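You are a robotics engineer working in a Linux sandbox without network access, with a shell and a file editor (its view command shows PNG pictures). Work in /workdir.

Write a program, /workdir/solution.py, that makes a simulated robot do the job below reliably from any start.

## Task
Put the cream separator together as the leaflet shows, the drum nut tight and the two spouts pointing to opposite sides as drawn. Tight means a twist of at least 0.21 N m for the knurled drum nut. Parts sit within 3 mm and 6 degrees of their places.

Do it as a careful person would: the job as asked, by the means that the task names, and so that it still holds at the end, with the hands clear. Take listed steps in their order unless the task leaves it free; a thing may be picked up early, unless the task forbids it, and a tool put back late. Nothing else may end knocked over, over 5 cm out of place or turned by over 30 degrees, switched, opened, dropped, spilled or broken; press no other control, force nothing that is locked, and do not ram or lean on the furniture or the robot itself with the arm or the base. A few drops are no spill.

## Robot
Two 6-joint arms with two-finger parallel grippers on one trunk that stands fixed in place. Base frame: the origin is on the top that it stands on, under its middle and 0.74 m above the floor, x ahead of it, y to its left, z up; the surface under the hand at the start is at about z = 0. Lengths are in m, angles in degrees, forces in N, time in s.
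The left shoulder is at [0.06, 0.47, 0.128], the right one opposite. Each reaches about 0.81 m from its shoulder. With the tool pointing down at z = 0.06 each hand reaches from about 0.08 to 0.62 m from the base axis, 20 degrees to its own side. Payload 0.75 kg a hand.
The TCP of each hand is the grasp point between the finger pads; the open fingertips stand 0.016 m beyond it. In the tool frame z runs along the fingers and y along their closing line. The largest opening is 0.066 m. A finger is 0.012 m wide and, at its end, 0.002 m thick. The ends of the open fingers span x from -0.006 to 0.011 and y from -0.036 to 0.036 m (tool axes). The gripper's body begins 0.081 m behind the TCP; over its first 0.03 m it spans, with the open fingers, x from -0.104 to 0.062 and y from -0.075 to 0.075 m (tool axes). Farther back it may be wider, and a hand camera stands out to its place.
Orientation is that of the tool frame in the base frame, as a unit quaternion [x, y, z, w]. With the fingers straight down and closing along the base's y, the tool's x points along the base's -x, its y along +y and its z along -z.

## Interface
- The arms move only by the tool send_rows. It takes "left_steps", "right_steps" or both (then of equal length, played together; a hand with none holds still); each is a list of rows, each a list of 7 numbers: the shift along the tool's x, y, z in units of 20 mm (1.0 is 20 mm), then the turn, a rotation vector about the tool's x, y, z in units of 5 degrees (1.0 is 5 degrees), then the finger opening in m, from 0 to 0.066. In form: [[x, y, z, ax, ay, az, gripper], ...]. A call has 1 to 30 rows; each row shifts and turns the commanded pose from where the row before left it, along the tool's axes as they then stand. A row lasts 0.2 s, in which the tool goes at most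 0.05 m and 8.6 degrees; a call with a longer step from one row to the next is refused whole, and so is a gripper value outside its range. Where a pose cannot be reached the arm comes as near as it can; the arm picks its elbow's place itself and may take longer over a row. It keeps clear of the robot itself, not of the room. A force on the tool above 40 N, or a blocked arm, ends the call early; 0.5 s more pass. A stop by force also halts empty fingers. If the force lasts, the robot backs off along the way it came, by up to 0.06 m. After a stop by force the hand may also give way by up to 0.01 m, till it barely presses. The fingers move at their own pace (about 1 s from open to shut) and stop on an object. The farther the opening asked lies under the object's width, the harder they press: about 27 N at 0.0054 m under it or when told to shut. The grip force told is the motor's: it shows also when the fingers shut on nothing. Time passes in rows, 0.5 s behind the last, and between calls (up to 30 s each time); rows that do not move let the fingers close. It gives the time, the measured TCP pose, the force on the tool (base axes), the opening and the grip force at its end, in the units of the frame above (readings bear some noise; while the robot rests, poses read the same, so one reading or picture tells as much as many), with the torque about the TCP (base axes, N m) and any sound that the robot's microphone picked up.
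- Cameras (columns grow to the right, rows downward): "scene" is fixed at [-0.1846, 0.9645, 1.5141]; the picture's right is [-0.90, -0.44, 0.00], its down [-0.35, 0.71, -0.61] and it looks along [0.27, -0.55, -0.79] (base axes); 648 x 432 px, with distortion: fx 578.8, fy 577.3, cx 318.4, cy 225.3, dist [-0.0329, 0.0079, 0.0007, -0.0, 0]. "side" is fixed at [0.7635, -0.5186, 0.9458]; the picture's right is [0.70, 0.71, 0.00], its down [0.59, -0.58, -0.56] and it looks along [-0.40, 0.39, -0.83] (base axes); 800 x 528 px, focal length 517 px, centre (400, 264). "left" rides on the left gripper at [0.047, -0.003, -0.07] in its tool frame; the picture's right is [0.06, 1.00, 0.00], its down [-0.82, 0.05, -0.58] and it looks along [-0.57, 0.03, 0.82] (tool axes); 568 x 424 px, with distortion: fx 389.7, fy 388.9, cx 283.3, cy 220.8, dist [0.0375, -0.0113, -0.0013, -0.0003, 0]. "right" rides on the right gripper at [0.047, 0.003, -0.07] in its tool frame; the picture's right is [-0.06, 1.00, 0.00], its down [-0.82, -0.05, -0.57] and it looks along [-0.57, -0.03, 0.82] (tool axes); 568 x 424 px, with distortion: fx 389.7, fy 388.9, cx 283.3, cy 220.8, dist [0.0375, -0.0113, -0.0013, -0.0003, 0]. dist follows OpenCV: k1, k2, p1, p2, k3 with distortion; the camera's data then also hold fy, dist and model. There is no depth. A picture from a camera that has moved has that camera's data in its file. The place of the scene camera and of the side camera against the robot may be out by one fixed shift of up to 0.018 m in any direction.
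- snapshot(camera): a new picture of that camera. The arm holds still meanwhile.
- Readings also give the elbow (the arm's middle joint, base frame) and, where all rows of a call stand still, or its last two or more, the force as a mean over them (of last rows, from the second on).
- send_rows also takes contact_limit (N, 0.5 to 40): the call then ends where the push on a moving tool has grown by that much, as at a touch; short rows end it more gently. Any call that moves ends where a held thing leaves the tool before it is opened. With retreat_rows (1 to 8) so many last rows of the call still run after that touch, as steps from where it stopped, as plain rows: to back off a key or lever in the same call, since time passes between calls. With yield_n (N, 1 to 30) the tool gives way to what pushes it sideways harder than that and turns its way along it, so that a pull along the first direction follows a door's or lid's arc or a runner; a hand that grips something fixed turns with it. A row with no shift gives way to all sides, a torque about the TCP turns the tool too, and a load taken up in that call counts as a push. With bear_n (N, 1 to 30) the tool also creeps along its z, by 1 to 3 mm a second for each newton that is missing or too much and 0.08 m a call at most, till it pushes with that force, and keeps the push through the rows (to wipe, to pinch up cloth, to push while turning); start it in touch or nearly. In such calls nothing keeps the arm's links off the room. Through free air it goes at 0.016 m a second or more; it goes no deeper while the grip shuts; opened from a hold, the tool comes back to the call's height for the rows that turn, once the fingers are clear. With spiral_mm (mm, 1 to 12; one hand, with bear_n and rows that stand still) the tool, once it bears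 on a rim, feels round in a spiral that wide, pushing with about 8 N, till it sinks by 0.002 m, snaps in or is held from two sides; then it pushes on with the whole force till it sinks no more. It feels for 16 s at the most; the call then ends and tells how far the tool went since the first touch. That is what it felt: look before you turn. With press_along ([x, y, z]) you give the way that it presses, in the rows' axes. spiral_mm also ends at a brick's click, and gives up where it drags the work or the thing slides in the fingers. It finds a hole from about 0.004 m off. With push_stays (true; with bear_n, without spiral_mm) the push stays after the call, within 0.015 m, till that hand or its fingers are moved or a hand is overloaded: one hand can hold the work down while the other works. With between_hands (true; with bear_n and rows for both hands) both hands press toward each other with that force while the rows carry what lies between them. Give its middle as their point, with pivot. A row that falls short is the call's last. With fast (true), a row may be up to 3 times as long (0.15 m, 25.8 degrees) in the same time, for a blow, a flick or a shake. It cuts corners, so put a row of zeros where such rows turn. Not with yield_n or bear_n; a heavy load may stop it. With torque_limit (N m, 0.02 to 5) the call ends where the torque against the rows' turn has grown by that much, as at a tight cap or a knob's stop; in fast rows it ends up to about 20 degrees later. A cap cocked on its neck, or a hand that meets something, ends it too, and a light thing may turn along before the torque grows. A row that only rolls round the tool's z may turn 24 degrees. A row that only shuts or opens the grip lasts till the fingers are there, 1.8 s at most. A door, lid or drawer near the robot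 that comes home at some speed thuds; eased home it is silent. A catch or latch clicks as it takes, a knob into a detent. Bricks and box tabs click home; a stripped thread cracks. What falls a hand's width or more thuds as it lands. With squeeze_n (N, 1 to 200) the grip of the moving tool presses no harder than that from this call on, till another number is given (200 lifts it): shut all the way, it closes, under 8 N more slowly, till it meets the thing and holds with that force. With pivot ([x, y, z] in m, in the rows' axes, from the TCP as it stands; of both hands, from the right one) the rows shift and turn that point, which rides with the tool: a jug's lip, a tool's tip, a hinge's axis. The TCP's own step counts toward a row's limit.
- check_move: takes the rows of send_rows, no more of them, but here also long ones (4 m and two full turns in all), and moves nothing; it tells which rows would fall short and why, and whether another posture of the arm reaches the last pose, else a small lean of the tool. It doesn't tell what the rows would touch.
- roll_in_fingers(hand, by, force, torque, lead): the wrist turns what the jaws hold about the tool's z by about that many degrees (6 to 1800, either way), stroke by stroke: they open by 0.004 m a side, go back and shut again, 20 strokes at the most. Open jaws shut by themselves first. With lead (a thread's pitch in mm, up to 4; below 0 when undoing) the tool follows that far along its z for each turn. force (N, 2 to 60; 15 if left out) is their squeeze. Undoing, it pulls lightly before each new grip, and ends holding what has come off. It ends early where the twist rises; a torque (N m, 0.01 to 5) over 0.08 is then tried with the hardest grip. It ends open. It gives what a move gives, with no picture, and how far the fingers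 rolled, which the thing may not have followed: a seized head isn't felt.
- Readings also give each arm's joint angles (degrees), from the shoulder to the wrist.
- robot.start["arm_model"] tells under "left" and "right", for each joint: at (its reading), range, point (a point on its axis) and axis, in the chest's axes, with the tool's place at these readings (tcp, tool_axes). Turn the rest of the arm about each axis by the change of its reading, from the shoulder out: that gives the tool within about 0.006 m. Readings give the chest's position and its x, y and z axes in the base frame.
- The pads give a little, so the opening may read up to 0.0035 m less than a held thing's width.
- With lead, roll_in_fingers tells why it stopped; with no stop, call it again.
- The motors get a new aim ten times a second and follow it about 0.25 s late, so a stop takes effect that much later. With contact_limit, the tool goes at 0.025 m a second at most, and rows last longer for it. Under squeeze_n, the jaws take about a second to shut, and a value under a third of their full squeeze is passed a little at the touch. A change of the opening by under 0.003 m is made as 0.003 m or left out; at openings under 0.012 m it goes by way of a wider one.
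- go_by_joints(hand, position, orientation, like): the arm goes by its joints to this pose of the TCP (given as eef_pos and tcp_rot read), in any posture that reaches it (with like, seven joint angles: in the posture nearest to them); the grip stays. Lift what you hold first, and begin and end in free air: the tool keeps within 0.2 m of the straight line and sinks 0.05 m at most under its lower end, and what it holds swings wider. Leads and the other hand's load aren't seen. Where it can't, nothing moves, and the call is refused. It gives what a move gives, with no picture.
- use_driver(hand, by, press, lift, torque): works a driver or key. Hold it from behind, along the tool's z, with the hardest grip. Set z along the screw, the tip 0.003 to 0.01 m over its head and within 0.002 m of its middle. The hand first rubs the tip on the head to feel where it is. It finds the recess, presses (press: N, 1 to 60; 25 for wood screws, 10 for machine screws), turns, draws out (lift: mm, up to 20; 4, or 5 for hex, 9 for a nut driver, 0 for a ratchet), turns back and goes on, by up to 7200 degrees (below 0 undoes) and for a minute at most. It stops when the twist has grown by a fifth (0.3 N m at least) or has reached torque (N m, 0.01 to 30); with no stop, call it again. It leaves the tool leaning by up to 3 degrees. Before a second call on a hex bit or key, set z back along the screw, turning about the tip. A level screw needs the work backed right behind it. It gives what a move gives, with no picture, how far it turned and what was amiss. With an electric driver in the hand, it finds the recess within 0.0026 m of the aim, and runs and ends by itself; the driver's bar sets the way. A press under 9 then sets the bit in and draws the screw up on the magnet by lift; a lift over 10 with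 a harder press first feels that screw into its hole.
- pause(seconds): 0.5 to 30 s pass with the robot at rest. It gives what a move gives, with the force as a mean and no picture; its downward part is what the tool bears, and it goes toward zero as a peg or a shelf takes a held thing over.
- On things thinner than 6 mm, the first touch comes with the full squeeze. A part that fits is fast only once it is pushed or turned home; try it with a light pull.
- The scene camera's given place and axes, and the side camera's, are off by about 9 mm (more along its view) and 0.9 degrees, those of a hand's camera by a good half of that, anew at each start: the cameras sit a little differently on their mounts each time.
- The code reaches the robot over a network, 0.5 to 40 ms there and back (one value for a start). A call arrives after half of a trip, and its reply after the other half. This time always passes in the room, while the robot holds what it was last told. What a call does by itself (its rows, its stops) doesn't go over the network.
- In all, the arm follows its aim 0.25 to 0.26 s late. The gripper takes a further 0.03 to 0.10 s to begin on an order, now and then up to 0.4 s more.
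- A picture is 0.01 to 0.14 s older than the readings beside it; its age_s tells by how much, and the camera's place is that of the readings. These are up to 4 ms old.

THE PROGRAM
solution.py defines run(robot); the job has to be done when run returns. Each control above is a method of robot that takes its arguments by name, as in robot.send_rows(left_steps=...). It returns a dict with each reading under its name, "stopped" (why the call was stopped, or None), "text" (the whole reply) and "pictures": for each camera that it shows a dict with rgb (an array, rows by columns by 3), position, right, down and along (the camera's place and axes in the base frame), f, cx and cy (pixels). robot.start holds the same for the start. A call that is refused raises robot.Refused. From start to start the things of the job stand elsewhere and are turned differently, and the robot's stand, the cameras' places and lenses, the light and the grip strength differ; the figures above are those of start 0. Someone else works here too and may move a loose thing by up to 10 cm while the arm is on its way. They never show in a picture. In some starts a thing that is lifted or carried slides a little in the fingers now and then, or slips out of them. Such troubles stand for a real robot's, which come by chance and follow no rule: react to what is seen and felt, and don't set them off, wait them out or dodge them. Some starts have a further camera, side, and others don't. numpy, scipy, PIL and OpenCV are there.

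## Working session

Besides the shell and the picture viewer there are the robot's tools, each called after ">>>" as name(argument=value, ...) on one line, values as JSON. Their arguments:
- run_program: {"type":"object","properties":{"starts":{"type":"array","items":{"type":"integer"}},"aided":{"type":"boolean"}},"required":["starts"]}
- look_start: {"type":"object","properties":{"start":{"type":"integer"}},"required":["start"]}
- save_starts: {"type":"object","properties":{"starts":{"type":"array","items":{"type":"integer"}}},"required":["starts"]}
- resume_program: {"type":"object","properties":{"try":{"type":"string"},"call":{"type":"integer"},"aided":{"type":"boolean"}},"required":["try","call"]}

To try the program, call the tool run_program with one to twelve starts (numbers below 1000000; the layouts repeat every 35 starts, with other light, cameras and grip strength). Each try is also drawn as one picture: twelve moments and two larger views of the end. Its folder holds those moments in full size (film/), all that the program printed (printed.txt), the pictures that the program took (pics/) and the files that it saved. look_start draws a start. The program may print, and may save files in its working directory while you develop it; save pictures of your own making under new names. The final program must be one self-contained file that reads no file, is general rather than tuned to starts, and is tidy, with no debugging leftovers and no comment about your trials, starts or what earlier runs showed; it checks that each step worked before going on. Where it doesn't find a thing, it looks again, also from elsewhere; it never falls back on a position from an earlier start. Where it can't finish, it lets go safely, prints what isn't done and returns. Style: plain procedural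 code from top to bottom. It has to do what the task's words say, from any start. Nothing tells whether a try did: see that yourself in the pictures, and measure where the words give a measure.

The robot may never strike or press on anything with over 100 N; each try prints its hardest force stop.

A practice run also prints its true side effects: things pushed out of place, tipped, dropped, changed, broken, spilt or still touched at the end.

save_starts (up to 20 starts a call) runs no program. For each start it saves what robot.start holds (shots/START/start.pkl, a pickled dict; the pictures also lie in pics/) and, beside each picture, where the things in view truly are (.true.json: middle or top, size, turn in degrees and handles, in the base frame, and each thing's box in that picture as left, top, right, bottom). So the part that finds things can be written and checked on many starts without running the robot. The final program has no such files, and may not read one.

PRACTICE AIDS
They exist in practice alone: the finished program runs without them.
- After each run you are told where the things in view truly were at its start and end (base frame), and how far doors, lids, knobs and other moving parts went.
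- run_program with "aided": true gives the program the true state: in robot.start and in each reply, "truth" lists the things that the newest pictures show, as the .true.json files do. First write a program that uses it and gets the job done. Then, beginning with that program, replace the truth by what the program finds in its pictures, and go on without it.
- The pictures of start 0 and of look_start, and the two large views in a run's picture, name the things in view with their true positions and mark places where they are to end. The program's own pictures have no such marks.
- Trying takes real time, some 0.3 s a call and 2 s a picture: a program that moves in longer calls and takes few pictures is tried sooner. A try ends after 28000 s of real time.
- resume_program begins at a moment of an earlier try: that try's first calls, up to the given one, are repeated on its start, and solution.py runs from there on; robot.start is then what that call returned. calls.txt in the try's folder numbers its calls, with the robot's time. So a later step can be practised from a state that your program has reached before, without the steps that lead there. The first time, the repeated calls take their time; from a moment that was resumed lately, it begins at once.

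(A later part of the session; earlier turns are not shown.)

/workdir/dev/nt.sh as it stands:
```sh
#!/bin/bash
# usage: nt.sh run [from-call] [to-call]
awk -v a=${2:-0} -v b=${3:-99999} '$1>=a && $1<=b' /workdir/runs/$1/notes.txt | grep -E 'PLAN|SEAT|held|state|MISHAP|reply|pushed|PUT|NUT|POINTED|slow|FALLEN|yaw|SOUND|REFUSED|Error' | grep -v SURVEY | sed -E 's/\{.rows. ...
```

```bash
cd /workdir; ls runs | tail -20; grep -c MISHAP runs/027_*/notes.txt; W=220 dev/nt.sh 027_start98 | tail -80
```

```text
025_start77
025_start78
025_start79
025_start80
025_start81
025_start82
025_start83
026_start72
027_start101
027_start104
027_start107
027_start115
027_start84
027_start85
027_start86
027_start87
027_start89
027_start94
027_start96
027_start98
runs/027_start101/notes.txt:0
runs/027_start104/notes.txt:0
runs/027_start107/notes.txt:5
runs/027_start115/notes.txt:1
runs/027_start84/notes.txt:3
runs/027_start85/notes.txt:5
runs/027_start86/notes.txt:1
runs/027_start87/notes.txt:1
runs/027_start89/notes.txt:4
runs/027_start94/notes.txt:0
runs/027_start96/notes.txt:0
runs/027_start98/notes.txt:6
182 323 SEAT disc 0.8 102.0 [0.4 0.8 102.3] lean [-0.1 0.2] mate [0.5 0.8]
182 323 PLAN disc standing [511. 364. 21.] lean 0 ('left', '', 'tilt', 35, 'place', -57, 'cost', 6.0)
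192 342 held left q 0.9 share 0.8 change [-0.7 0.5 -0.8] [-0.0 0.1 0.0] fit-hold [-0.0 0.0 0.1] lean [-0.1 -0.8] w 49.3
200 358 state lower 6.8 [-0.5 0.9 22.0] yaw 17.8 lean [-0.0 -0.1] F [2.7, -5.2, 3.4]
201 360 state lower 6.0 [0.0 0.7 18.7] yaw 17.9 lean [-0.1 0.1] F [1.6, -2.5, 1.8]
202 361 state press 'bear_n': 2} [0.2 0.5 10.7] yaw 17.9 lean [-0.3 0.4] F [2.0, -2.4, 3.8]
203 362 state lower 2.8 [-0.2 0.4 8.0] yaw 17.8 lean [0.0 0.2] F [2.7, -4.9, 6.1]
208 369 SEAT disc 0.8 105.5 [0.5 0.2 105.5] lean [-0.0 0.3] mate [0.4 0.8]
208 369 PLAN disc standing [517. 283. 21.] lean 0 ('left', '', 'tilt', 35, 'place', -57, 'cost', 6.3)
218 388 held left q 0.9 share 0.8 change [-1.0 0.3 -1.2] [-0.0 0.7 0.1] fit-hold [-0.0 0.1 0.1] lean [-0.0 -0.4] w 50.2
224 400 state lower 7.9 [0.3 -0.1 19.1] yaw -57.2 lean [-0.1 0.1] F [1.3, -3.0, 3.7]
225 401 state lower 6.7 [0.5 -0.1 11.9] yaw -57.2 lean [-0.1 0.1] F [1.0, -1.9, 3.0]
226 403 state lower 4.3 [0.2 0.2 6.6] yaw -57.1 lean [-0.0 0.1] F [1.1, -1.6, 3.0]
230 407 SEAT disc 0.8 109.0 [0.4 0.2 109.2] lean [-0.1 0.2] mate [0.4 0.9]
230 407 PLAN disc standing [523. 203. 21.] lean 0 ('left', '', 'tilt', 35, 'place', -57, 'cost', 5.8)
240 425 held left q 0.9 share 0.8 change [0.0 0.3 -0.4] [-0.1 1.0 0.1] fit-hold [-0.1 0.2 0.1] lean [0.4 -0.9] w 50.2
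245 435 state lower 7.6 [0.2 -0.4 17.0] yaw -42.0 lean [-0.0 0.3] F [1.0, -2.2, 3.8]
246 436 state lower 9.5 [0.1 -0.3 9.0] yaw -42.0 lean [-0.1 0.5] F [-0.5, -2.1, 4.6]
250 441 SEAT disc 0.8 112.5 [-0.1 0.8 112.6] lean [-0.1 0.1] mate [0.3 0.9]
250 441 PLAN disc standing [591. 369. 21.] lean 0 ('left', '', 'tilt', 35, 'place', -57, 'cost', 5.8)
262 465 held left q 0.5 share 0.7 change [-1.9 -2.0 -2.0] [-1.6 0.0 0.6] fit-hold [-0.0 -0.0 0.] lean [-1.6 -0.7] w 48.5
267 475 state lower 6.3 [-0.6 -0.2 14.1] yaw 17.7 lean [0.0 0.1] F [0.2, -3.2, 4.1]
268 476 state lower 6.9 [-0.0 -1.1 10.9] yaw 17.8 lean [-0.1 0.4] F [0.6, -2.6, 4.8]
269 478 state press 'bear_n': 2} [-0.3 -1.3 10.4] yaw 17.7 lean [-0.0 0.5] F [0.6, -1.7, 5.8]
274 484 SEAT disc 0.8 116.0 [0.6 0.4 115.9] lean [-0.0 0.0] mate [0.3 0.9]
274 484 PLAN disc standing [597. 289. 21.] lean 0 ('left', '', 'tilt', 35, 'place', -57, 'cost', 5.4)
284 503 held left q 0.9 share 0.8 change [-0.2 0.2 -0.4] [-0.0 1.9 0.0] fit-hold [-0.0 0.1 0.0] lean [1.2 -1.9] w 50.2
286 504 held left q 0.9 share 0.8 change [0.0 0.0 -0.2] [0.0 0.0 -0.0] fit-hold [-0.1 0.2 0.1] lean [-0.2 -0.0] w 50.2
290 512 state lower 7.3 [0.5 0.2 10.5] yaw -42.4 lean [-0.0 0.1] F [1.3, -3.2, 4.3]
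294 518 SEAT disc 0.8 119.5 [0.4 0.3 119.2] lean [-0.1 0.3] mate [0.3 0.9]
294 518 PLAN top disc standing [603. 209. 21.] lean 0 ('left', '', 'tilt', 35, 'place', -57, 'cost', 5.2)
303 532 held left q 0.9 share 0.8 change [-0.3 0.1 -0.2] [0.1 -0.7 -0.0] fit-hold [-0.0 0.0 0.1] lean [-0.3 0.5] w 26.7
309 545 state lower 8.7 [-0.3 0.0 3.7] yaw -27.2 lean [0.2 0.1] F [-0.2, -1.8, 3.1]
310 546 state lower 5.3 [0.0 -0.2 0.3] yaw -27.2 lean [0.1 0.2] F [1.5, -2.5, 5.9]
314 551 SEAT top disc 0.9 123 [0.2 0.9 123.3] lean [0.3 -0.3] mate [0.4 0.9]
314 551 PLAN hood standing [236. 116. 0.] lean 0 ('right', '', 'tilt', 21, 'place', 49, 'cost', 2.5)
328 577 held right q 0.8 share 0.6 change [-1.3 0.0 -1.1] [-0.3 -0.3 0.1] fit-hold [-0.2 -0.2 0.7] lean [-0.0 -0.1] w 35.3
333 588 state lower 8.1 [-0.1 0.3 13.4] yaw -26.1 lean [0. 0.0] F [1.3, 0.6, 3.1]
334 589 state lower 6.4 [-0.7 -0.0 6.8] yaw -26.1 lean [0.0 0.1] F [-0.2, 1.8, 3.5]
335 590 state lower 8.3 [-0.0 0.8 -0.3] yaw -26.1 lean [-0.0 0.0] F [0.7, 0.4, 7.3]
339 596 SEAT hood 0.8 92 [-0.2 0.4 92.2] lean [-0.0 -0.0] mate [0.2 0.2]
339 596 PLAN nut standing [280. -217. 0.] lean 0 ('right', '', 'tilt', 14, 'place', 49, 'cost', 2.3)
347 608 reply send_rows stopped in row 6 (right hand): the held thing left the tool; the commanded pose is now the measured one
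347 608 MISHAP stopped in row 6 (right hand): the held thing left the tool
352 614 FALLEN? nut 352 0
354 618 PLAN nut standing [280. -219. 0.] lean 0 ('right', '', 'tilt', 14, 'place', 49, 'cost', 2.3)
362 630 reply send_rows stopped in row 5 (right hand): the held thing left the tool; the commanded pose is now the measured one
362 630 MISHAP stopped in row 5 (right hand): the held thing left the tool
367 637 FALLEN? nut 367 0
369 640 PLAN nut standing [310. -211. 0.] lean 0 ('right', '', 'tilt', 14, 'place', 49, 'cost', 2.3)
378 653 held right q 0.7 share 0.7 change [-0.6 -0.3 -1.1] [0.1 -0.8 -0.0] fit-hold [-0.1 -0.1 0.3] lean [-0.3 -0.6] w 30.4
381 659 state lower 7.4 [0.3 -0.1 8.1] yaw 3.8 lean [-0.1 0.0] F [8.8, 8.9, 2.9]
405 696 NUT 0.5 14 twist 0.06
424 721 NUT 0.0 14 twist 0.0
443 747 NUT 0.0 14 twist 0.01
462 772 NUT 0.3 14 twist 0.0
481 798 NUT 0.0 14 twist 0.0
500 824 NUT 0.3 14 twist 0.03
519 850 NUT 0.1 14 twist 0.0
538 876 NUT 0.2 14 twist 0.0
539 876 MISHAP the nut does not get tight
562 907 NUT 0.3 14 twist 0.0
581 934 NUT 0.1 14 twist 0.0
600 959 NUT -0.0 14 twist 0.0
619 985 NUT 0.4 14 twist 0.01
638 1011 NUT 0.2 14 twist 0.0
657 1037 NUT 0.3 14 twist 0.01
676 1063 NUT 0.3 14 twist 0.0
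695 1089 NUT 0.3 14 twist 0.0
696 1089 MISHAP the nut does not get tight
719 1120 NUT 0.2 14 twist 0.01
738 1146 NUT 0.3 14 twist 0.0
757 1171 NUT 0.1 14 twist 0.0
776 1197 NUT -0.2 14 twist 0.02
795 1223 NUT 0.1 14 twist 0.0
814 1248 NUT 0.3 14 twist 0.0
833 1274 NUT -0.0 14 twist 0.0
852 1300 NUT 0.3 14 twist 0.0
853 1300 MISHAP the nut does not get tight
876 1331 NUT 0.3 14 twist 0.0
```

```bash
cd /workdir; wc -l src/*.py; cat src/70_handling.py
```

```text
   182 src/10_head.py
    83 src/20_shapes.py
   255 src/30_vision.py
   100 src/35_room.py
   236 src/40_motion.py
   141 src/50_model.py
   313 src/60_finding.py
   256 src/65_looking.py
   762 src/70_handling.py
    59 src/90_main.py
  2387 total


# ---------------------------------------------------------------------------------------------
# Handling the parts

def part(name, mate, seat, entry, tips, width, opening, squeeze, wall=0.0, drop=0.0, yaw=None, stroke=0.0,
         feel=False):
    """A step of the leaflet. The part is centred on its mate and ends at the height seat; entry
    above that it begins to be guided, and drop above that it is let go. The fingertips take it
    at the height tips of the part: across its middle, or by its wall at this radius. It ends
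    turned by yaw against the base, and the hand has to be able to turn it by stroke there.
    With feel, the grip and the mate are firm enough to feel for the way in."""
    return Record(**locals())


STEPS = [
    part("bottom", "base", 67, 13, tips=50, width=14, opening=40, squeeze=200, stroke=90 * DEG, feel=True),
    part("seal", "bottom", 88, 3.5, tips=2.5, width=3.7, opening=16, squeeze=8, wall=28.1, drop=4.8),
    part("distributor", "bottom", 91, 76, tips=44, width=20.2, opening=44, squeeze=20, feel=True),
    *[part("disc", "distributor", 95 + 3.5 * k, 37.5 - 3.5 * k, tips=-5.5, width=51, opening=64, squeeze=14,
           drop=8.5 - 0.2 * k) for k in range(8)],
    part("top disc", "distributor", 123, 9, tips=17, width=27.6, opening=46, squeeze=20, feel=True),
    part("hood", "bottom", 92, 18, tips=56, width=36.2, opening=54, squeeze=25, feel=True),
    part("nut", "hood", 154.4, 12.6, tips=6, width=32, opening=48, squeeze=200, drop=8.6, stroke=100 * DEG),
    part("skim spout", "base", 65, 7, tips=57.5, width=7.6, opening=24, squeeze=200, wall=47.3, yaw=90 * DEG),
    part("cream spout", "skim spout", 125, 7, tips=43.5, width=7.6, opening=24, squeeze=200, wall=47.3,
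         yaw=-90 * DEG),
    part("chamber", "cream spout", 171, 7, tips=22, width=4.2, opening=22, squeeze=200, wall=49),
    part("float", "chamber", 183, 8, tips=15, width=16, opening=34, squeeze=15),
    part("bowl", "chamber", 203, 7, tips=48, width=3.7, opening=24, squeeze=200, wall=84.1),
    part("tap", "bowl", 213, 18.5, tips=70, width=22, opening=44, squeeze=200),
]
RIM_GRIPS = {                          # for parts that cannot be taken from their top
    "top disc": dict(tips=-5.5, width=51, opening=64),
    "hood": dict(tips=-2, width=3.8, opening=22, wall=29.1),
    "float": dict(tips=-0.5, width=40, opening=56),
}
HAND_TILTS = -46 * DEG, 62 * DEG       # beyond these the hand's body comes lower than the fingers
TIGHT = 0.21                           # N m
WRIST_FRICTION = 0.05                  # N m, which the twist's reading has on top
PITCH = 1.5
CLEAR = 14.0                           # how much higher the fingers leave a part than they come to it


def mate_of(w, step):
    return next(thing for thing in [w.base] + w.stack if thing.name == step.mate)


def seat_of(w, step, yaw, height=0.0):
    """The pose of a part at this height above its place."""
    return frame([*mate_of(w, step).pose[:2, 3], step.seat + height], turn(yaw * Z))


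def hover_height(w, step):
    """How far above its place a part is clear of the machine."""
    reach = SHAPES[step.name].radius + 10
    top = max(thing.pose[2, 3] + z for thing in [w.base] + w.stack for r, z in thing.shape.profile if r < reach)
    return max(top - step.seat, step.entry) + 22


def grip_on(step, yaw, tilt, side):
    """The tool's pose in the frame of the part. Tilted fingers meet it a little behind their
    tips. On the seal the hand leans outward, to clear the drum's stem."""
    axes = turn(-5 * DEG * side * (step.name == "seal") * X) @ pointing(0, tilt)
    tips = np.array([(6 if step.wall else 3) * np.sin(tilt), side * step.wall, step.tips])
    return frame(rotation=turn(yaw * Z)) @ frame(tips - axes @ TIPS, axes)


def rise_of(step, thing=None):
    """From how far away the fingers come straight to a part."""
    form, lean = SHAPES[step.name], 0.0 if thing is None else lean_of(thing.pose)
    return (form.height - step.tips if lean < 120 * DEG else max(step.tips, 5)) + 10 + 20 * np.sin(lean)


def shortfall(thing, grip):
    """By how much what a part lies on keeps the fingertips from going as low as they should."""
    ground = lowest(thing.shape, thing.pose)
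    return max(ground - carry(thing.pose @ grip, TIPS)[2], 0) if ground < 10 else 0.0


def way_out(step, thing, grip):
    """The way by which the fingers come to a part: from above, but to a wall along that."""
    return -np.sign(grip[2, 2]) * thing.pose[:3, 2] if step.wall else Z


def strain(arm, poses):
    """A cost for how near these poses are to the arm's limits."""
    path = [joints_for(arm, pose) for pose in poses]
    if any(q is None or joint_room(arm, q) < 4 * DEG for q in path):
        return np.inf
    _, _, elbow, roll, bend, spin = np.array(path).T / DEG
    return np.max(np.maximum(52 - elbow, 0) ** 2 / 100 + np.maximum(elbow - 150, 0) ** 2 / 25
                  + np.maximum(28 - bend, 0) ** 2 / 100 + (roll / 70) ** 2 + (spin / 120) ** 2)


def crowding(w, arm, poses, openings, *but):
    """A cost for how near the hand comes to things at these poses and openings."""
    cloud = np.vstack([hand_points(opening, False) for opening in openings])
    gap = room(w, arm, [joints_for(arm, pose) for pose in poses], cloud, *but).min()
    return (16 / gap) ** 2 if gap > 2 else np.inf


def taking(arm, step, thing, yaw, tilt, side):
    """A way to take a part. It costs more the more the hand leans, above all along its closing line,
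    and if it is like one that has failed."""
    grip = grip_on(step, yaw, tilt, side)
    short = shortfall(thing, grip)
    pose = raised(thing.pose @ grip, short)
    poses = [pose, moved(pose, way_out(step, thing, grip) * max(rise_of(step, thing), 35))]
    cost = np.inf if pose[2, 2] > -0.2 else (strain(arm, poses) + ((np.pi - lean_of(pose)) / (34 * DEG)) ** 2
                                             + (tilt / (34 * DEG)) ** 2 + (pose[2, 1] / 0.1) ** 2)
    cost += 8 * sum(arm is other and np.abs(pose - old)[:3, :3].max() < 0.4 for other, old in thing.tried)
    return Record(arm=arm, step=step, yaw=yaw, tilt=tilt, grip=grip, short=short, poses=poses, cost=cost, crowding=None)


def placing(w, arm, step, yaw, tilt, side):
    """A way to put a part in its place."""
    hover = max(hover_height(w, step), step.drop + rise_of(step) + CLEAR)
    poses = [seat_of(w, step, swing, height) @ grip_on(step, yaw, tilt, side)
             for swing in {-step.stroke / 2, 0, step.stroke / 2} for height in (step.drop, hover)]
    return Record(yaw=yaw, poses=poses, cost=strain(arm, poses), crowding=None)


def pick_crowding(w, thing, pick, aside):
    """A cost for how near the hand comes to things when it takes a part, that part included."""
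    step, (pose, away) = pick.step, pick.poses
    fingers = carry(pose, hand_points(step.opening, False))
    closed = carry(pose, hand_points(step.width + 4))
    if (gaps_to(thing, np.vstack([fingers, fingers + 10 * unit((away - pose)[:3, 3])])).min() <= 1
            or (aside and gaps_to(thing, closed).min() == 0)):
        return np.inf
    return crowding(w, pick.arm, pick.poses, (step.opening, step.width), thing)


def cheapest_plan(w, thing, options):
    """A plan from the best of these pairs of a way to take a part and a way to place it, if any."""
    best = (np.inf, None, None)
    for cost, pick, place in sorted([(pick.cost + place.cost + 0.5 * (pick.arm is not w.working), pick, place)
                                     for pick, place in options], key=lambda option: option[0]):
        if cost >= best[0]:
            break
        if pick.crowding is None:
            pick.crowding = pick_crowding(w, thing, pick, not place.poses)
        if place.crowding is None:
            place.crowding = crowding(w, pick.arm, place.poses, [pick.step.width + 9], thing)
        best = min(best, (cost + pick.crowding + place.crowding, pick, place), key=lambda option: option[0])
    cost, pick, place = best
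    return pick and Record(step=pick.step, thing=thing, arm=pick.arm, tilt=pick.tilt, grip=pick.grip, cost=cost,
                           tries=0, aside=not place.poses, place_yaw=place.yaw, seat_yaw=place.yaw - pick.yaw)


def plan_step(w, step, thing):
    """The hand and the grip that suit both taking a part and putting it in its place."""
    options = []
    for arm in w.arms.values():
        yaws = bearing_of(arm, w.base.pose[:3, 3]) + span(70, 10) * DEG
        for tilt, side in grid(np.arange(0, 50, 7) * DEG, (-1, 1) if step.wall else [0]):
            places = [placing(w, arm, step, yaw, tilt, side) for yaw in yaws]
            if step.yaw is None:
                picks = [taking(arm, step, thing, yaw, tilt, side)
                         for yaw in span(180, 90 if thing.turned else 15) * DEG]
                options += [(pick, place) for pick in picks for place in places]
            else:
                options += [(taking(arm, step, thing, place.yaw - step.yaw - yaw_of(w.base.pose), tilt, side), place)
                            for place in places]
    return cheapest_plan(w, thing, [(pick, place) for pick, place in options if pick.short < 2.5])


def plan_aside(w, thing):
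    """The hand and the grip that suit taking a part to another spot, if possible so as to stand it up."""
    usual, options = next(step for step in STEPS if step.name == thing.name), []
    for changes in filter(None, (vars(usual), RIM_GRIPS.get(thing.name))):
        for tilt in span(175, 7) * DEG:
            step = Record(**{**vars(usual), **changes})
            step.tips += 5.5 * (1 - np.cos(tilt))
            left = abs(tilt - np.clip(tilt, *HAND_TILTS))
            anywhere = Record(yaw=0.0, poses=[], cost=left / (1.5 * DEG), crowding=0.0)
            options += [(taking(arm, step, thing, yaw, tilt, side), anywhere) for arm in w.arms.values()
                        for yaw, side in grid(span(170, 10) * DEG, (-1, 1) if step.wall else [0])]
    return cheapest_plan(w, thing, options)


def read_yaw(w, thing, view=None):
    """Finds which way a spout points, with further pictures if this one does not show it."""
    if view and find_yaw(w, thing, [view]):
        return
    arm = take_turn(w, min(w.arms.values(), key=lambda arm: length(thing.pose[:3, 3] - SHOULDER[arm.hand])))
    for swing in np.array([0, 60, -60]) * DEG:
        view = study(w, look_closely(w, arm, thing, bearing_of(arm, thing.pose[:3, 3]) + swing, 0, back=90), thing)
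        if find_yaw(w, thing, [view]):
            return
    raise Mishap(f"the channel of the {thing.name} is not seen")


def next_plan(w, step):
    """How to get on with a step: by fetching a part for it, or else by first standing that part, or
    one that is in its way, at another spot."""
    def laid_out():
        return [thing for thing in present(w) if thing.state in ("standing", "loose") and thing.name != "holder"]

    if step.name in missing(w):
        find_again(w, step.name, 3 if any(thing.name == step.name for thing in laid_out()) else 30)
    parts = sorted([thing for thing in laid_out() if thing.name == step.name],
                   key=lambda thing: (thing.state != "loose", thing.misses, -min(thing.hits, 1.5), thing.pose[0, 3]))
    if not parts:
        raise Mishap(f"the {step.name} is not found")
    for thing in parts:
        if step.yaw is not None and not thing.turned:
            read_yaw(w, thing)
        plan = plan_step(w, step, thing) or (thing.state == "loose" and plan_aside(w, thing))
        if plan:
            return plan
    for thing in sorted(laid_out(), key=lambda thing: length((thing.pose - parts[0].pose)[:2, 3]))[1:4]:
        without = Record(**{**vars(w), "things": present(w, thing)})
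        plan = plan_step(without, step, parts[0]) and plan_aside(w, thing)
        if plan:
            return plan
    plan = plan_aside(w, parts[0])
    if not plan:
        forget(w, parts[0])
        raise Mishap(f"the {step.name} is out of reach")
    return plan


def measure_anew(w, view, thing):
    """Studies a close view of a thing. Tells whether the thing is there."""
    sighting, form = sighting_of(study(w, view, thing), thing), thing.shape
    if thing.state == "loose":
        fit = locate(view, form, thing.pose, 5, present(w, thing))
        if convincing(view, form, fit, 0.45):
            thing.pose = aligned(thing.pose, grounded(view, form, fit.pose))
        return convincing(view, form, fit, 0.45)
    if sighting and sighting.trust < 0.35:
        former, seen = make_thing(thing.name, thing.pose.copy(), "gone"), view.pose @ sighting.pose
        lies = thing.state == "standing" and (abs(seen[2, 3] - form.rest) > 4 or lean_of(seen) > 6 * DEG)
        for other in w.views if lies else w.views[:-1]:
            if sighting_of(other, thing):
                sighting_of(other, thing).thing = former
        calibrate(w, 3)
        if lies:
            thing.pose, thing.state = aligned(thing.pose, grounded(view, form, seen)), "loose"
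    return sighting is not None


def grip_spread(arm, shift, spin):
    """The covariance of a hold that is unsure by a shift at the fingertips and a turn about them."""
    lever = np.eye(6)
    lever[:3, 3:] = np.cross(np.eye(3), arm.hold[:3, 3] - TIPS).T
    return lever @ spread(shift, spin) @ lever.T


def gripping(arm, step):
    """Whether the fingers have closed on something as wide as the part."""
    return max(step.width - 4.5, 0.45) < arm.width < step.width + 5


def check_grip(arm, step):
    if not gripping(arm, step):
        raise Mishap(f"the {step.name} is not in the fingers")


def reach_for(w, arm, thing, grip):
    """Brings the open fingers down around a part. As they may touch something there, the arm
    does not keep what it learns about its trailing."""
    short, trail = shortfall(thing, grip), arm.trail.copy()
    pose = raised(thing.pose @ grip, short)
    try:
        glide(w, arm, pose, 5)
        if tool_pose(arm)[2, 3] < pose[2, 3] + 12:
            settle(w, arm, pose, TIPS, 1.0, 1.0 + short, 3)
        if tool_pose(arm)[2, 3] > pose[2, 3] + 7:
            raise Mishap(f"the fingers came down on the {thing.name}")
        if short > 2.5:
            press_down(w, arm, rows=5, bear_n=2)
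    finally:
        arm.trail = trail


def pick_up(w, plan):
    """Fetches a part by this plan."""
    arm, step, thing, w.plan = take_turn(w, plan.arm), plan.step, plan.thing, plan
    thing.tried.append((arm, thing.pose @ plan.grip))
    if w.measured is not arm and not plan.aside:
        measure_anew(w, look_closely(w, arm, mate_of(w, step), plan.place_yaw, plan.tilt), mate_of(w, step))
        w.measured = arm
    (x, y, z), planned = -(thing.pose @ plan.grip)[:3, 0], thing.pose.copy()
    view = look_closely(w, arm, thing, np.arctan2(y, x), max(np.arcsin(z), 0))
< truncated lines 299-467 >
...name in ("bottom", "tap"):
        measure_hold(w, arm, step, snapshot(w, arm))
    return height_above(arm, step) < max(step.drop, 0) + 4


def swing(w, arm, step, grip, height, start, end):
    """Turns the hand about the machine's axis from one angle to another, the way that the thread
    leads from this height."""
    angles = start + (end - start) * eased(int(abs(end - start) / (7.8 * DEG) + 2.2))
    path = [joints_for(arm, seat_of(w, step, w.plan.seat_yaw + angle,
                                    height + PITCH * (angle - start) / (360 * DEG)) @ grip) for angle in angles]
    if any(q is None for q in path):
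        raise Mishap("a turn is out of reach")
    drive(w, arm, path, arm.opening > 0)


def turn_nut(w, arm, step, height, stages):
    """One stroke on the nut, in so many stages. Gives the highest twist that is felt after one."""
    angles, twist = np.linspace(step.stroke / 2, -step.stroke / 2, stages + 1), 0.0
    set_fingers(w, arm, 0, step.squeeze)
    for start, end in zip(angles, angles[1:]):
        swing(w, arm, step, w.plan.grip, height + PITCH * (start - angles[0]) / (360 * DEG), start, end)
        twist = max(twist, (-arm.twist - WRIST_FRICTION) / np.cos(w.plan.tilt))
        if twist > 1.4 * TIGHT:
            break
    set_fingers(w, arm, step.opening)
    renew_aim(w, arm)
    swing(w, arm, step, w.plan.grip, height - 0.5, end, angles[0])
    return twist


def screw_down(w, arm, step, nut):
    """Turns the nut on, stroke by stroke, until it sits on the hood and is tight. The fingers
    slip over its knurl before they can harm the thread."""
    def around(height):
        return seat_of(w, step, w.plan.seat_yaw + step.stroke / 2, height) @ w.plan.grip

    heights, twists, arm.opening = [nut.pose[2, 3] - step.seat], [0.0], step.opening
    travel(w, arm, around(heights[0] + rise_of(step)))
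    glide(w, arm, around(heights[0]), 5)
    while max(twists) < 1.4 * TIGHT and sum(twist > 1.05 * TIGHT for twist in twists) < 3:
        settle(w, arm, around(heights[-1]), TIPS, 1.8, 1.5, 3)
        heights.append(measure_height(w, arm, step, nut, heights[-1]))
        if len(heights) > 9 and heights[-1] > heights[-9] - 1:
            w.placed = None if heights[-1] > step.drop else nut
            raise Mishap("the nut does not get tight")
        stuck = len(heights) > 5 and heights[-1] > heights[-5] - 0.6
        twists.append(turn_nut(w, arm, step, heights[-1], 14 if heights[-1] < 0.9 or stuck else 1))
    height = measure_height(w, arm, step, nut, heights[-1])
    glide(w, arm, around(height + rise_of(step) + CLEAR), 7)
    if height > 2.5:
        raise Mishap("the nut is tight before it is down")
    nut.pose, nut.state = seat_of(w, step, 0, height), "seated"


def measure_height(w, arm, step, thing, height):
    """How far the part between the open fingers is above its place."""
    view, thing.pose = snapshot(w, arm), seat_of(w, step, w.plan.seat_yaw, height)
    study(w, view)
    fit = locate(view, thing.shape, thing.pose, 3)
    if not convincing(view, thing.shape, fit, 0.45):
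        if height > step.drop:
            forget(w, thing)
            w.placed = None
        raise Mishap(f"the {step.name} is not seen")
    thing.pose = aligned(thing.pose, fit.pose)
    return fit.pose[2, 3] - step.seat


def let_go(w, arm, step):
    """Opens the fingers and lifts them off the part."""
    thing, pose = arm.held, tool_pose(arm)
    thing.pose, thing.state, arm.held = pose @ arm.hold, "loose", None
    set_fingers(w, arm, min(step.width + (9 if step.wall else 14), WIDE))
    rise(w, arm, pose, rise_of(step) + CLEAR, True)
    return thing


def free_gaps(w, places):
    """How far these places on the table are from all that stands or lies there, the rack included."""
    free = np.ones(((TABLE[1] - TABLE[0]) / 4).astype(int)[::-1], np.uint8)
    for thing in present(w, w.working.held) + w.fixtures:
        hull = cv2.convexHull(((carry(thing.pose, shape_points(thing.shape))[:, :2] - TABLE[0]) / 4).astype(np.int32))
        on_rack = thing.name == "peg" or ("disc" in thing.name and thing.state == "standing")
        cv2.polylines(cv2.fillConvexPoly(free, hull, 0), [hull], True, 0, 20 if on_rack or thing.name == "seal" else 1)
    columns, rows = np.clip((places[..., :2] - TABLE[0]) / 4, 0, np.array(free.shape[::-1]) - 1).astype(int).T
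    return 4 * cv2.distanceTransform(free, cv2.DIST_L2, 5)[rows, columns].T


def free_spots(w, thing, stances):
    """The best poses in which to leave a part in one of these stances, each with its cost: on the
    table or, for a disc, on a bare peg."""
    spots = CELLS[(CELLS[:, 0] < w.leaflet.pose[0, 3] - 60) & (length(CELLS - MIDDLE) < 360)] * [1, 1, 0]
    points, yaws, found = shape_points(thing.shape), span(170, 20) * DEG, []
    points = np.vstack([points[::len(points) // 60 + 1], points[:8]])
    for awkward, stance in stances:
        poses = [frame(rotation=turn(yaw * Z)) @ stance for yaw in yaws]
        gaps = free_gaps(w, np.array([carry(pose, points) + spots[:, None] for pose in poses])).min(2)
        for pose, gap in zip(poses, gaps):
            costs = awkward + (40 / np.maximum(gap, 1)) ** 2 + (length(spots - MIDDLE) / 150) ** 2
            found += [(costs[index], moved(pose, spots[index])) for index in np.argsort(costs)[:20] if gap[index] > 8]
    for peg in w.fixtures if "disc" in thing.name else []:
        if peg.name == "peg" and not any(overlap(peg, other) for other in present(w, thing)):
            found += [(0.0, moved(peg.pose, Z * thing.shape.rest, yaw * Z)) for yaw in yaws]
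    return found


def release_stances(arm):
    """How the held part can be let go over the table, each with a cost: upright, leaning so little
    that it rights itself, or at least less than before. The hand stays clear of the table."""
    form, found = arm.held.shape, []
    tipping = 0.92 * np.arctan2(form.profile[0, 0], 0.45 * form.height)
    for lean in span(176, 4) * DEG:
        stance = frame(rotation=turn(lean * unit(arm.hold[1, :3] * [1, 1, 0])))
        stance = raised(stance, -lowest(form, stance))
        tool = stance @ invert(arm.hold)
        fall = max(7 - carry(tool, hand_points(arm.width + 14, False))[:, 2].min(), -carry(tool, TIPS)[2], 0)
        cost = 0 if lean == 0 else 12 + 25 * abs(lean) / tipping if abs(lean) < tipping else 130 + 45 * abs(lean)
        if tool[2, 2] < -0.25 and fall < 25:
            found.append((cost + fall ** 2 / 6, raised(stance, fall)))
    return sorted(found, key=lambda entry: entry[0])[:10]


def put_down(w, arm):
    """Sets the held part down at a free spot, a spout turned the way that it is to point. Unless
    it is left upright, it has to be found anew."""
    step, ways = w.plan.step, []
    for cost, spot in free_spots(w, arm.held, release_stances(arm)):
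        askew = 0.0 if step.yaw is None else min(abs(wrap(yaw_of(spot) - step.yaw)) / (20 * DEG), 4)
        pose = spot @ invert(arm.hold)
        ways.append((arm, cost + askew ** 2, [raised(pose, rise_of(step) + CLEAR), pose, pose]))
    spot = easiest(w, ways, step.width + 14)[1][-1] @ arm.hold
    stands = hold_at(w, arm, step, raised(spot, 35)) and lean_of(spot) < DEG and spot[2, 3] < arm.held.shape.rest + 7
    glide(w, arm, raised(spot @ invert(arm.hold), 3), 5)
    if stands:
        press_down(w, arm, rows=5, bear_n=2)
    thing = let_go(w, arm, step)
    thing.pose, thing.turned = spot, step.yaw is not None
    if not stands:
        forget(w, thing)


def look_at_seat(w, arm, step, thing, swing=0.0):
    """Measures a part that was let go on the machine. Gives a sighting if it is seen there."""
    form, others = thing.shape, present(w, thing)
    seat = thing.pose = seat_of(w, step, w.plan.seat_yaw)
    view = look_closely(w, arm, thing, w.plan.place_yaw + swing, min(w.plan.tilt, 20 * DEG))
    study(w, view, mate_of(w, step))
    fit, w.measured = locate(view, form, seat, 3, others), arm
    if not convincing(view, form, fit, 0.6):
        poses = [moved(seat, height * Z, (x * DEG, y * DEG, 0))
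                 for x, y, height in grid(span(24, 6), span(24, 6), np.arange(0, step.entry + 8, 10))]
        fit = best_fit(view, form, fit, poses, sight_shifts(view, seat, 8, 6), others)
    if not convincing(view, form, fit, 0.45) or (step.name == "disc" and fit.pose[2, 3] < step.seat - 2.3):
        return None
    thing.pose = aligned(seat, fit.pose)
    return make_sighting(view, thing, fit)


def astray(w, step, thing):
    """By what angle a spout points beside where the leaflet wants it."""
    return wrap(yaw_of(thing.pose) - yaw_of(w.base.pose) - step.yaw)


def in_place(w, step, thing):
    """Whether a part is on its seat."""
    miss = (thing.pose - seat_of(w, step, 0))[:3, 3]
    if step.name == "seal":
        return length(miss[:2]) < 1.1 and lean_of(thing.pose) < 2.5 * DEG
    return length(miss[:2]) < 3 and abs(miss[2]) < 2.5 and lean_of(thing.pose) < 4 * DEG


def easiest(w, ways, opening, *but):
    """Of these ways, each an arm, a cost and the poses that it passes, the arm and poses that suit
    best. The last pose is the one that touches a part."""
    best = (np.inf, None, None)
    for arm, cost, poses in sorted(ways, key=lambda way: way[1]):
        if cost < best[0]:
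            cost += strain(arm, poses)
        if cost < best[0]:
            best = min(best, (cost + crowding(w, arm, poses[:-1], [opening], *but), arm, poses), key=lambda way: way[0])
    if best[1] is None:
        raise Mishap("a part cannot be put right")
    return take_turn(w, best[1]), best[2]


def push_to_middle(w, step, thing):
    """Pushes the seal off the step that it rides on, with the slanted back of a finger."""
    x, y = (thing.pose - seat_of(w, step, 0))[:2, 3]
    outside, ways = 39 + np.hypot(x, y), []
    for tilt, side, askew in grid((35 * DEG, 42 * DEG, 49 * DEG), (-1, 1), span(30, 15) * DEG):
        axes, yaw = pointing(0, tilt), np.arctan2(y, x) - side * 90 * DEG + askew
        poses = [seat_of(w, step, yaw) @ frame([0, side * radius, height] - axes @ (12.4, -side * 9.3, -2), axes)
                 for radius, height in ((outside, 24), (outside, 4), (27.5, 4))]
        ways += [(arm, (askew / (12 * DEG)) ** 2, poses) for arm in w.arms.values()]
    arm, (over, beside, inside) = easiest(w, ways, 0, thing)
    set_fingers(w, arm, 0, 10)
    travel(w, arm, over)
    glide(w, arm, beside, 6)
    glide(w, arm, inside, 3, False)
    glide(w, arm, beside, 6, False)
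    glide(w, arm, over, 6)
    park(w, arm)


def point_spout(w, step, thing):
    """Looks along a spout's channel and, while it points astray, leads it round between the fingers."""
    for _ in range(6):
        before, ways = thing.pose.copy(), []
        for tilt, askew in grid(np.arange(35, 66, 10) * DEG, span(20, 20) * DEG):
            axes = pointing(np.pi + askew, tilt)
            poses = [before @ frame([97, 0, thing.shape.box[0, 2] + 2] - axes @ (TIPS + back * Z), axes)
                     for back in (110, 45, 0, 0)]
            ways += [(arm, (askew / (12 * DEG)) ** 2, poses) for arm in w.arms.values()]
        arm, (far, near, astride, _) = easiest(w, ways, WIDE, thing)
        read_yaw(w, thing, study(w, picture_from(w, arm, far)))
        if abs(astray(w, step, thing)) < 2.5 * DEG:
            return
        found, spin = wrap(yaw_of(thing.pose) - yaw_of(before)), -np.clip(astray(w, step, thing), -15 * DEG, 15 * DEG)
        if abs(found) < 15 * DEG and arm is w.working:
            travel(w, arm, turned_about(near, before[:3, 3], found * Z))
            glide(w, arm, turned_about(astride, before[:3, 3], found * Z), 6)
            set_fingers(w, arm, 21 if abs(astride[:3, 1] @ before[:3, 0]) < 0.1 else 27, 10)
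            glide(w, arm, turned_about(astride, before[:3, 3], (found + spin) * Z), 2, False)
            set_fingers(w, arm, WIDE)
            glide(w, arm, turned_about(near, before[:3, 3], (found + spin) * Z), 8)
            thing.pose = moved(thing.pose, spin=spin * Z)
    raise Mishap(f"the {step.name} points astray")


def check_seat(w, step, thing):
    """Looks at a part that was let go, from another side too if it seems out of its place."""
    for swing in np.array([0, 0, 0, 0, 0] if step.name == "seal" else [0, 40]) * DEG:
        sighting = look_at_seat(w, w.working, step, thing, swing)
        view = w.views[-1]
        if sighting and step.yaw is not None:
            read_yaw(w, thing, view)
        if sighting and in_place(w, step, thing):
            thing.pose, thing.state = frame(thing.pose[:3, 3], turn(yaw_of(thing.pose) * Z)), "seated"
            view.sightings.append(sighting)
            calibrate(w)
            if step.yaw is not None and abs(astray(w, step, thing)) > 3.5 * DEG:
                point_spout(w, step, thing)
            return
        if sighting and step.name == "seal":
            push_to_middle(w, step, thing)
    thing.turned, w.placed = step.yaw is not None, None
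    if not sighting:
        forget(w, thing)
    raise Mishap(f"the {step.name} does not sit in its place")


def back_off(w):
    """After a mishap, lifts the working hand clear, with its part if it still has one. A part that
    has slipped out over the machine is looked for in its place first."""
    arm, step = w.working, w.plan.step
    if arm.held and not gripping(arm, step):
        arm.held.pose = tool_pose(arm) @ arm.hold
        if over_machine(w, arm) and not w.plan.aside:
            w.placed = arm.held
        else:
            forget(w, arm.held)
            arm.held = None
    if arm.held and arm.held is w.placed:
        let_go(w, arm, step)
    elif arm.held:
        lift(w, arm, step, 10)
    elif arm.opening < WIDE:
        set_fingers(w, arm, max(arm.opening, step.opening))
        rise(w, arm, tool_pose(arm), rise_of(step))


def fetch(w, step):
    """Gets a part for this step into a hand. One that has not gone in at four tries is taken anew."""
    for _ in range(4):
        if not w.working.held:
            pick_up(w, next_plan(w, step))
        if not w.plan.aside and w.plan.tries < 4:
            return w.working
        put_down(w, w.working)
    raise Mishap(f"the {step.name} cannot be taken the right way")


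def set_in(w, step):
    """Fetches a part and lets it go in its place, the nut at the start of its thread."""
    arm = fetch(w, step)
    w.plan.tries += 1
    bring(w, arm, step)
    if not put_in(w, arm, step):
        raise Mishap(f"the {step.name} does not go in")
    w.placed = arm.held
    if step.name == "nut":
        swing(w, arm, step, invert(arm.hold), height_above(arm, step) - 0.5, 0, -step.stroke / 2)
    let_go(w, arm, step)


def do_step(w, step):
    """Puts a part in its place and checks that it sits there."""
    if not w.placed:
        set_in(w, step)
    if step.name == "nut":
        screw_down(w, w.working, step, w.placed)
    else:
        check_seat(w, step, w.placed)
    w.stack.append(w.placed)
    w.placed = None
    forget_pictures(w)
```

```bash
cd /workdir; sed -n 296,470p src/70_handling.py
```

```text
        raise Mishap(f"the {step.name} has been turned")
    arm.opening, start = step.opening, run_up(arm, thing.pose @ plan.grip, TIPS, shortfall(thing, plan.grip))
    travel(w, arm, moved(start, way_out(step, thing, plan.grip) * rise_of(step, thing)))
    if not measure_anew(w, snapshot(w, arm), thing):
        thing.misses += 1
        raise Mishap(f"the {step.name} is not where it was")
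    reach_for(w, arm, thing, plan.grip)
    hold = invert(tool_pose(arm)) @ thing.pose
    set_fingers(w, arm, 0, step.squeeze)
    check_grip(arm, step)
    forget(w, thing)
    arm.held = make_thing(step.name, thing.pose.copy(), "held")
    arm.hold = moved(hold, Y * (invert(plan.grip) - hold)[1, 3])
    arm.unsure = grip_spread(arm, 0.6, np.array([3 if step.wall else 1, 1.5, 1]) * DEG)
    w.things.append(arm.held)
    lift(w, arm, step, 28)


def over_machine(w, arm):
    return length((tool_pose(arm) @ arm.hold - w.base.pose)[:2, 3]) < 20


def lift(w, arm, step, height):
    """Lifts the held part straight up; over the machine, until it is clear of it."""
    if over_machine(w, arm):
        height = hover_height(w, step) - height_above(arm, step)
    rise(w, arm, tool_pose(arm), height)


def measure_hold(w, arm, step, view, known=False):
    """Refines how the part sits in the hand, from a view of either hand; unless that is about
    known, the part may have swung far. Tells whether it shows."""
    thing, tool = arm.held, tool_pose(arm)
    form, expected, others = thing.shape, tool @ arm.hold, present(w, arm.held)
    fit = locate(view, form, expected, 3, others)
    if not known and not convincing(view, form, fit, 0.85):
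        swings = grid(span(28, 4), span(24 if step.wall else 0, 4)) @ [Y, np.cross(Y, arm.hold[:3, 2])] * DEG
        swung = [tool @ turned_about(arm.hold, TIPS, swing) for swing in swings]
        fit = best_fit(view, form, fit, swung, sight_shifts(view, expected, 7, 7), others)
    if not convincing(view, form, fit, 0.45):
        return False
    thing.pose, sighting = fit.pose, make_sighting(view, thing, fit)
    study(w, view, None if w.plan.aside else mate_of(w, step))
    camera, weight = invert(tool_pose(arm)) @ view.pose, sighting.weight
    if view.arm is not arm:
        weight = loosened(weight, sighting.pose[:3, 3], 0.3, 0.025)
        arm.unsure = arm.unsure + grip_spread(arm, 0.7, 0.0)
    seen, axes = camera @ sighting.pose, np.kron(np.eye(2), camera[:3, :3])
    weight = axes @ weight @ axes.T
    gap = np.r_[(seen - arm.hold)[:3, 3], np.cross(arm.hold[:3, 2], seen[:3, 2])]
    slid = grip_spread(arm, np.array([4, 0.4, 4]), np.array([10, 10, 10] if step.wall else [3, 10, 3]) * DEG)
    for unsure in (arm.unsure + grip_spread(arm, 0.2, 0.3 * DEG), arm.unsure + slid):
        gain = np.linalg.solve(np.eye(6) + weight @ unsure, weight)
        if gap @ gain @ gap < 20:
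            break
    change = unsure @ gain @ gap
    arm.hold, arm.unsure = moved(arm.hold, change[:3], change[3:]), unsure - unsure @ gain @ unsure
    thing.pose = tool_pose(arm) @ arm.hold
    return True


def look_from_aside(w, arm, step):
    """Has the other hand look at the held part, and tells whether it shows. That also shows how
    the drum bottom's square hub is turned."""
    other, thing, hub, seen = other_arm(w, arm), arm.held, step.name == "bottom" and not w.plan.aside, False
    thing.pose = tool_pose(arm) @ arm.hold
    try:
        for swing in np.array([0, 30, -30] if hub else [0]) * DEG:
            view = look_closely(w, other, thing, bearing_of(other, thing.pose[:3, 3]) + swing, 56 * DEG, 0.1,
                                0 if hub else 70)
            seen, before = measure_hold(w, arm, step, view), yaw_of(thing.pose)
            if seen and hub and find_yaw(w, thing, [view]):
                arm.hold = invert(tool_pose(arm)) @ thing.pose
                square = yaw_of(w.base.pose)
                turned = w.plan.seat_yaw + yaw_of(thing.pose) - before
                w.plan.seat_yaw = square + np.round((turned - square) / (90 * DEG)) * 90 * DEG
                break
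    except Mishap:
        pass
    park(w, other)
    return seen


def holding_at(w, arm, step, height):
    """The tool's pose that has the held part upright at this height above its place."""
    return seat_of(w, step, w.plan.seat_yaw, height) @ invert(arm.hold)


def height_above(arm, step):
    """How far the held part is above its place."""
    return carry(tool_pose(arm), arm.hold[:3, 3])[2] - step.seat


def count_as_fallen(w, arm, step):
    """The seal hangs aslant in the fingers and is carried so. Takes for its hold the level pose
    that it will fall into about its lowest point."""
    lowest = carry(arm.hold, step.wall * unit(local(arm.hold, TIPS) * [1, 1, 0]))
    arm.hold = turned_about(arm.hold, lowest, np.cross(arm.hold[:3, 2], w.plan.grip[2, :3]))


def hold_at(w, arm, step, pose):
    """Brings the held part to a pose in free air and measures how it sits in the hand. The hand's
    own camera sees little of a large part, so the other hand looks at that first. Tells whether
    the part shows."""
    known = False
    for attempt in range(3):
        travel(w, arm, pose @ invert(arm.hold))
        check_grip(arm, step)
        if attempt == 0 and arm.held.shape.radius > 45:
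            known = look_from_aside(w, arm, step)
        if not (measure_hold(w, arm, step, snapshot(w, arm), known) or known or look_from_aside(w, arm, step)):
            return False
        if step.name == "seal":
            count_as_fallen(w, arm, step)
        if step.name == "seal" or lean_of(invert(pose) @ arm.held.pose) < 2 * DEG:
            break
    return True


def bring(w, arm, step):
    """Brings the held part to just above where it begins to be guided."""
    hover = hover_height(w, step)
    if not hold_at(w, arm, step, seat_of(w, step, w.plan.seat_yaw, hover)):
        raise Mishap(f"the {step.name} is not seen in the hand")
    if step.name == "bottom" or (w.plan.tries > 1 and step.name != "seal"):
        look_from_aside(w, arm, step)
    over, entry = holding_at(w, arm, step, hover - 10), holding_at(w, arm, step, step.entry + 3)
    settle(w, arm, over, arm.hold[:3, 3], 2.0, 5.0, 4)
    start = run_up(arm, entry, arm.hold[:3, 3], 9)
    drive(w, arm, straight_path(arm, tool_pose(arm), start, 10) + straight_path(arm, start, entry, 3.5))
    settle(w, arm, entry, arm.hold[:3, 3], 0.5, 2.0)


def lower(w, arm, start, way):
    """Lowers the arm's aim by so much from this pose."""
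    drive(w, arm, straight_path(arm, start, raised(start, -way), 3.5 + way / 12), False)


def press_down(w, arm, rows, **options):
    """Lets the hand sink until it bears lightly on what is under it."""
    send_poses(w, arm, [arm.command] * rows, press_along=(-tool_pose(arm)[2, :3]).tolist(), **options)


def put_in(w, arm, step):
    """Lowers the part in short stages, so that it does not press hard where it catches, and feels
    for the way in where it does. Tells whether it gets down."""
    end, aim = step.drop or -1.5, holding_at(w, arm, step, step.entry + 3)
    presses = [dict(rows=5, bear_n=2)] + [dict(rows=2, bear_n=5, spiral_mm=3)] * step.feel
    for stop in [stop for stop in (*(step.entry - np.array([4.5, 11, 17.5])), 6) if stop > end + 2.5] + [end]:
        way, enough = height_above(arm, step) - stop, max(stop, 0) + (3.5 if stop == step.drop else 2.3)
        if way > 1.5:
            lower(w, arm, aim, way)
            aim = raised(aim, -way)
        for options in presses:
            check_grip(arm, step)
            if height_above(arm, step) > enough:
                press_down(w, arm, **options)
                aim = frame(tool_pose(arm)[:3, 3], aim[:3, :3])
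        if height_above(arm, step) > enough:
            return False
    if step.name in ("bottom", "tap"):
        measure_hold(w, arm, step, snapshot(w, arm))
    return height_above(arm, step) < max(step.drop, 0) + 4


def swing(w, arm, step, grip, height, start, end):
    """Turns the hand about the machine's axis from one angle to another, the way that the thread
    leads from this height."""
    angles = start + (end - start) * eased(int(abs(end - start) / (7.8 * DEG) + 2.2))
    path = [joints_for(arm, seat_of(w, step, w.plan.seat_yaw + angle,
                                    height + PITCH * (angle - start) / (360 * DEG)) @ grip) for angle in angles]
    if any(q is None for q in path):
        raise Mishap("a turn is out of reach")
    drive(w, arm, path, arm.opening > 0)
```

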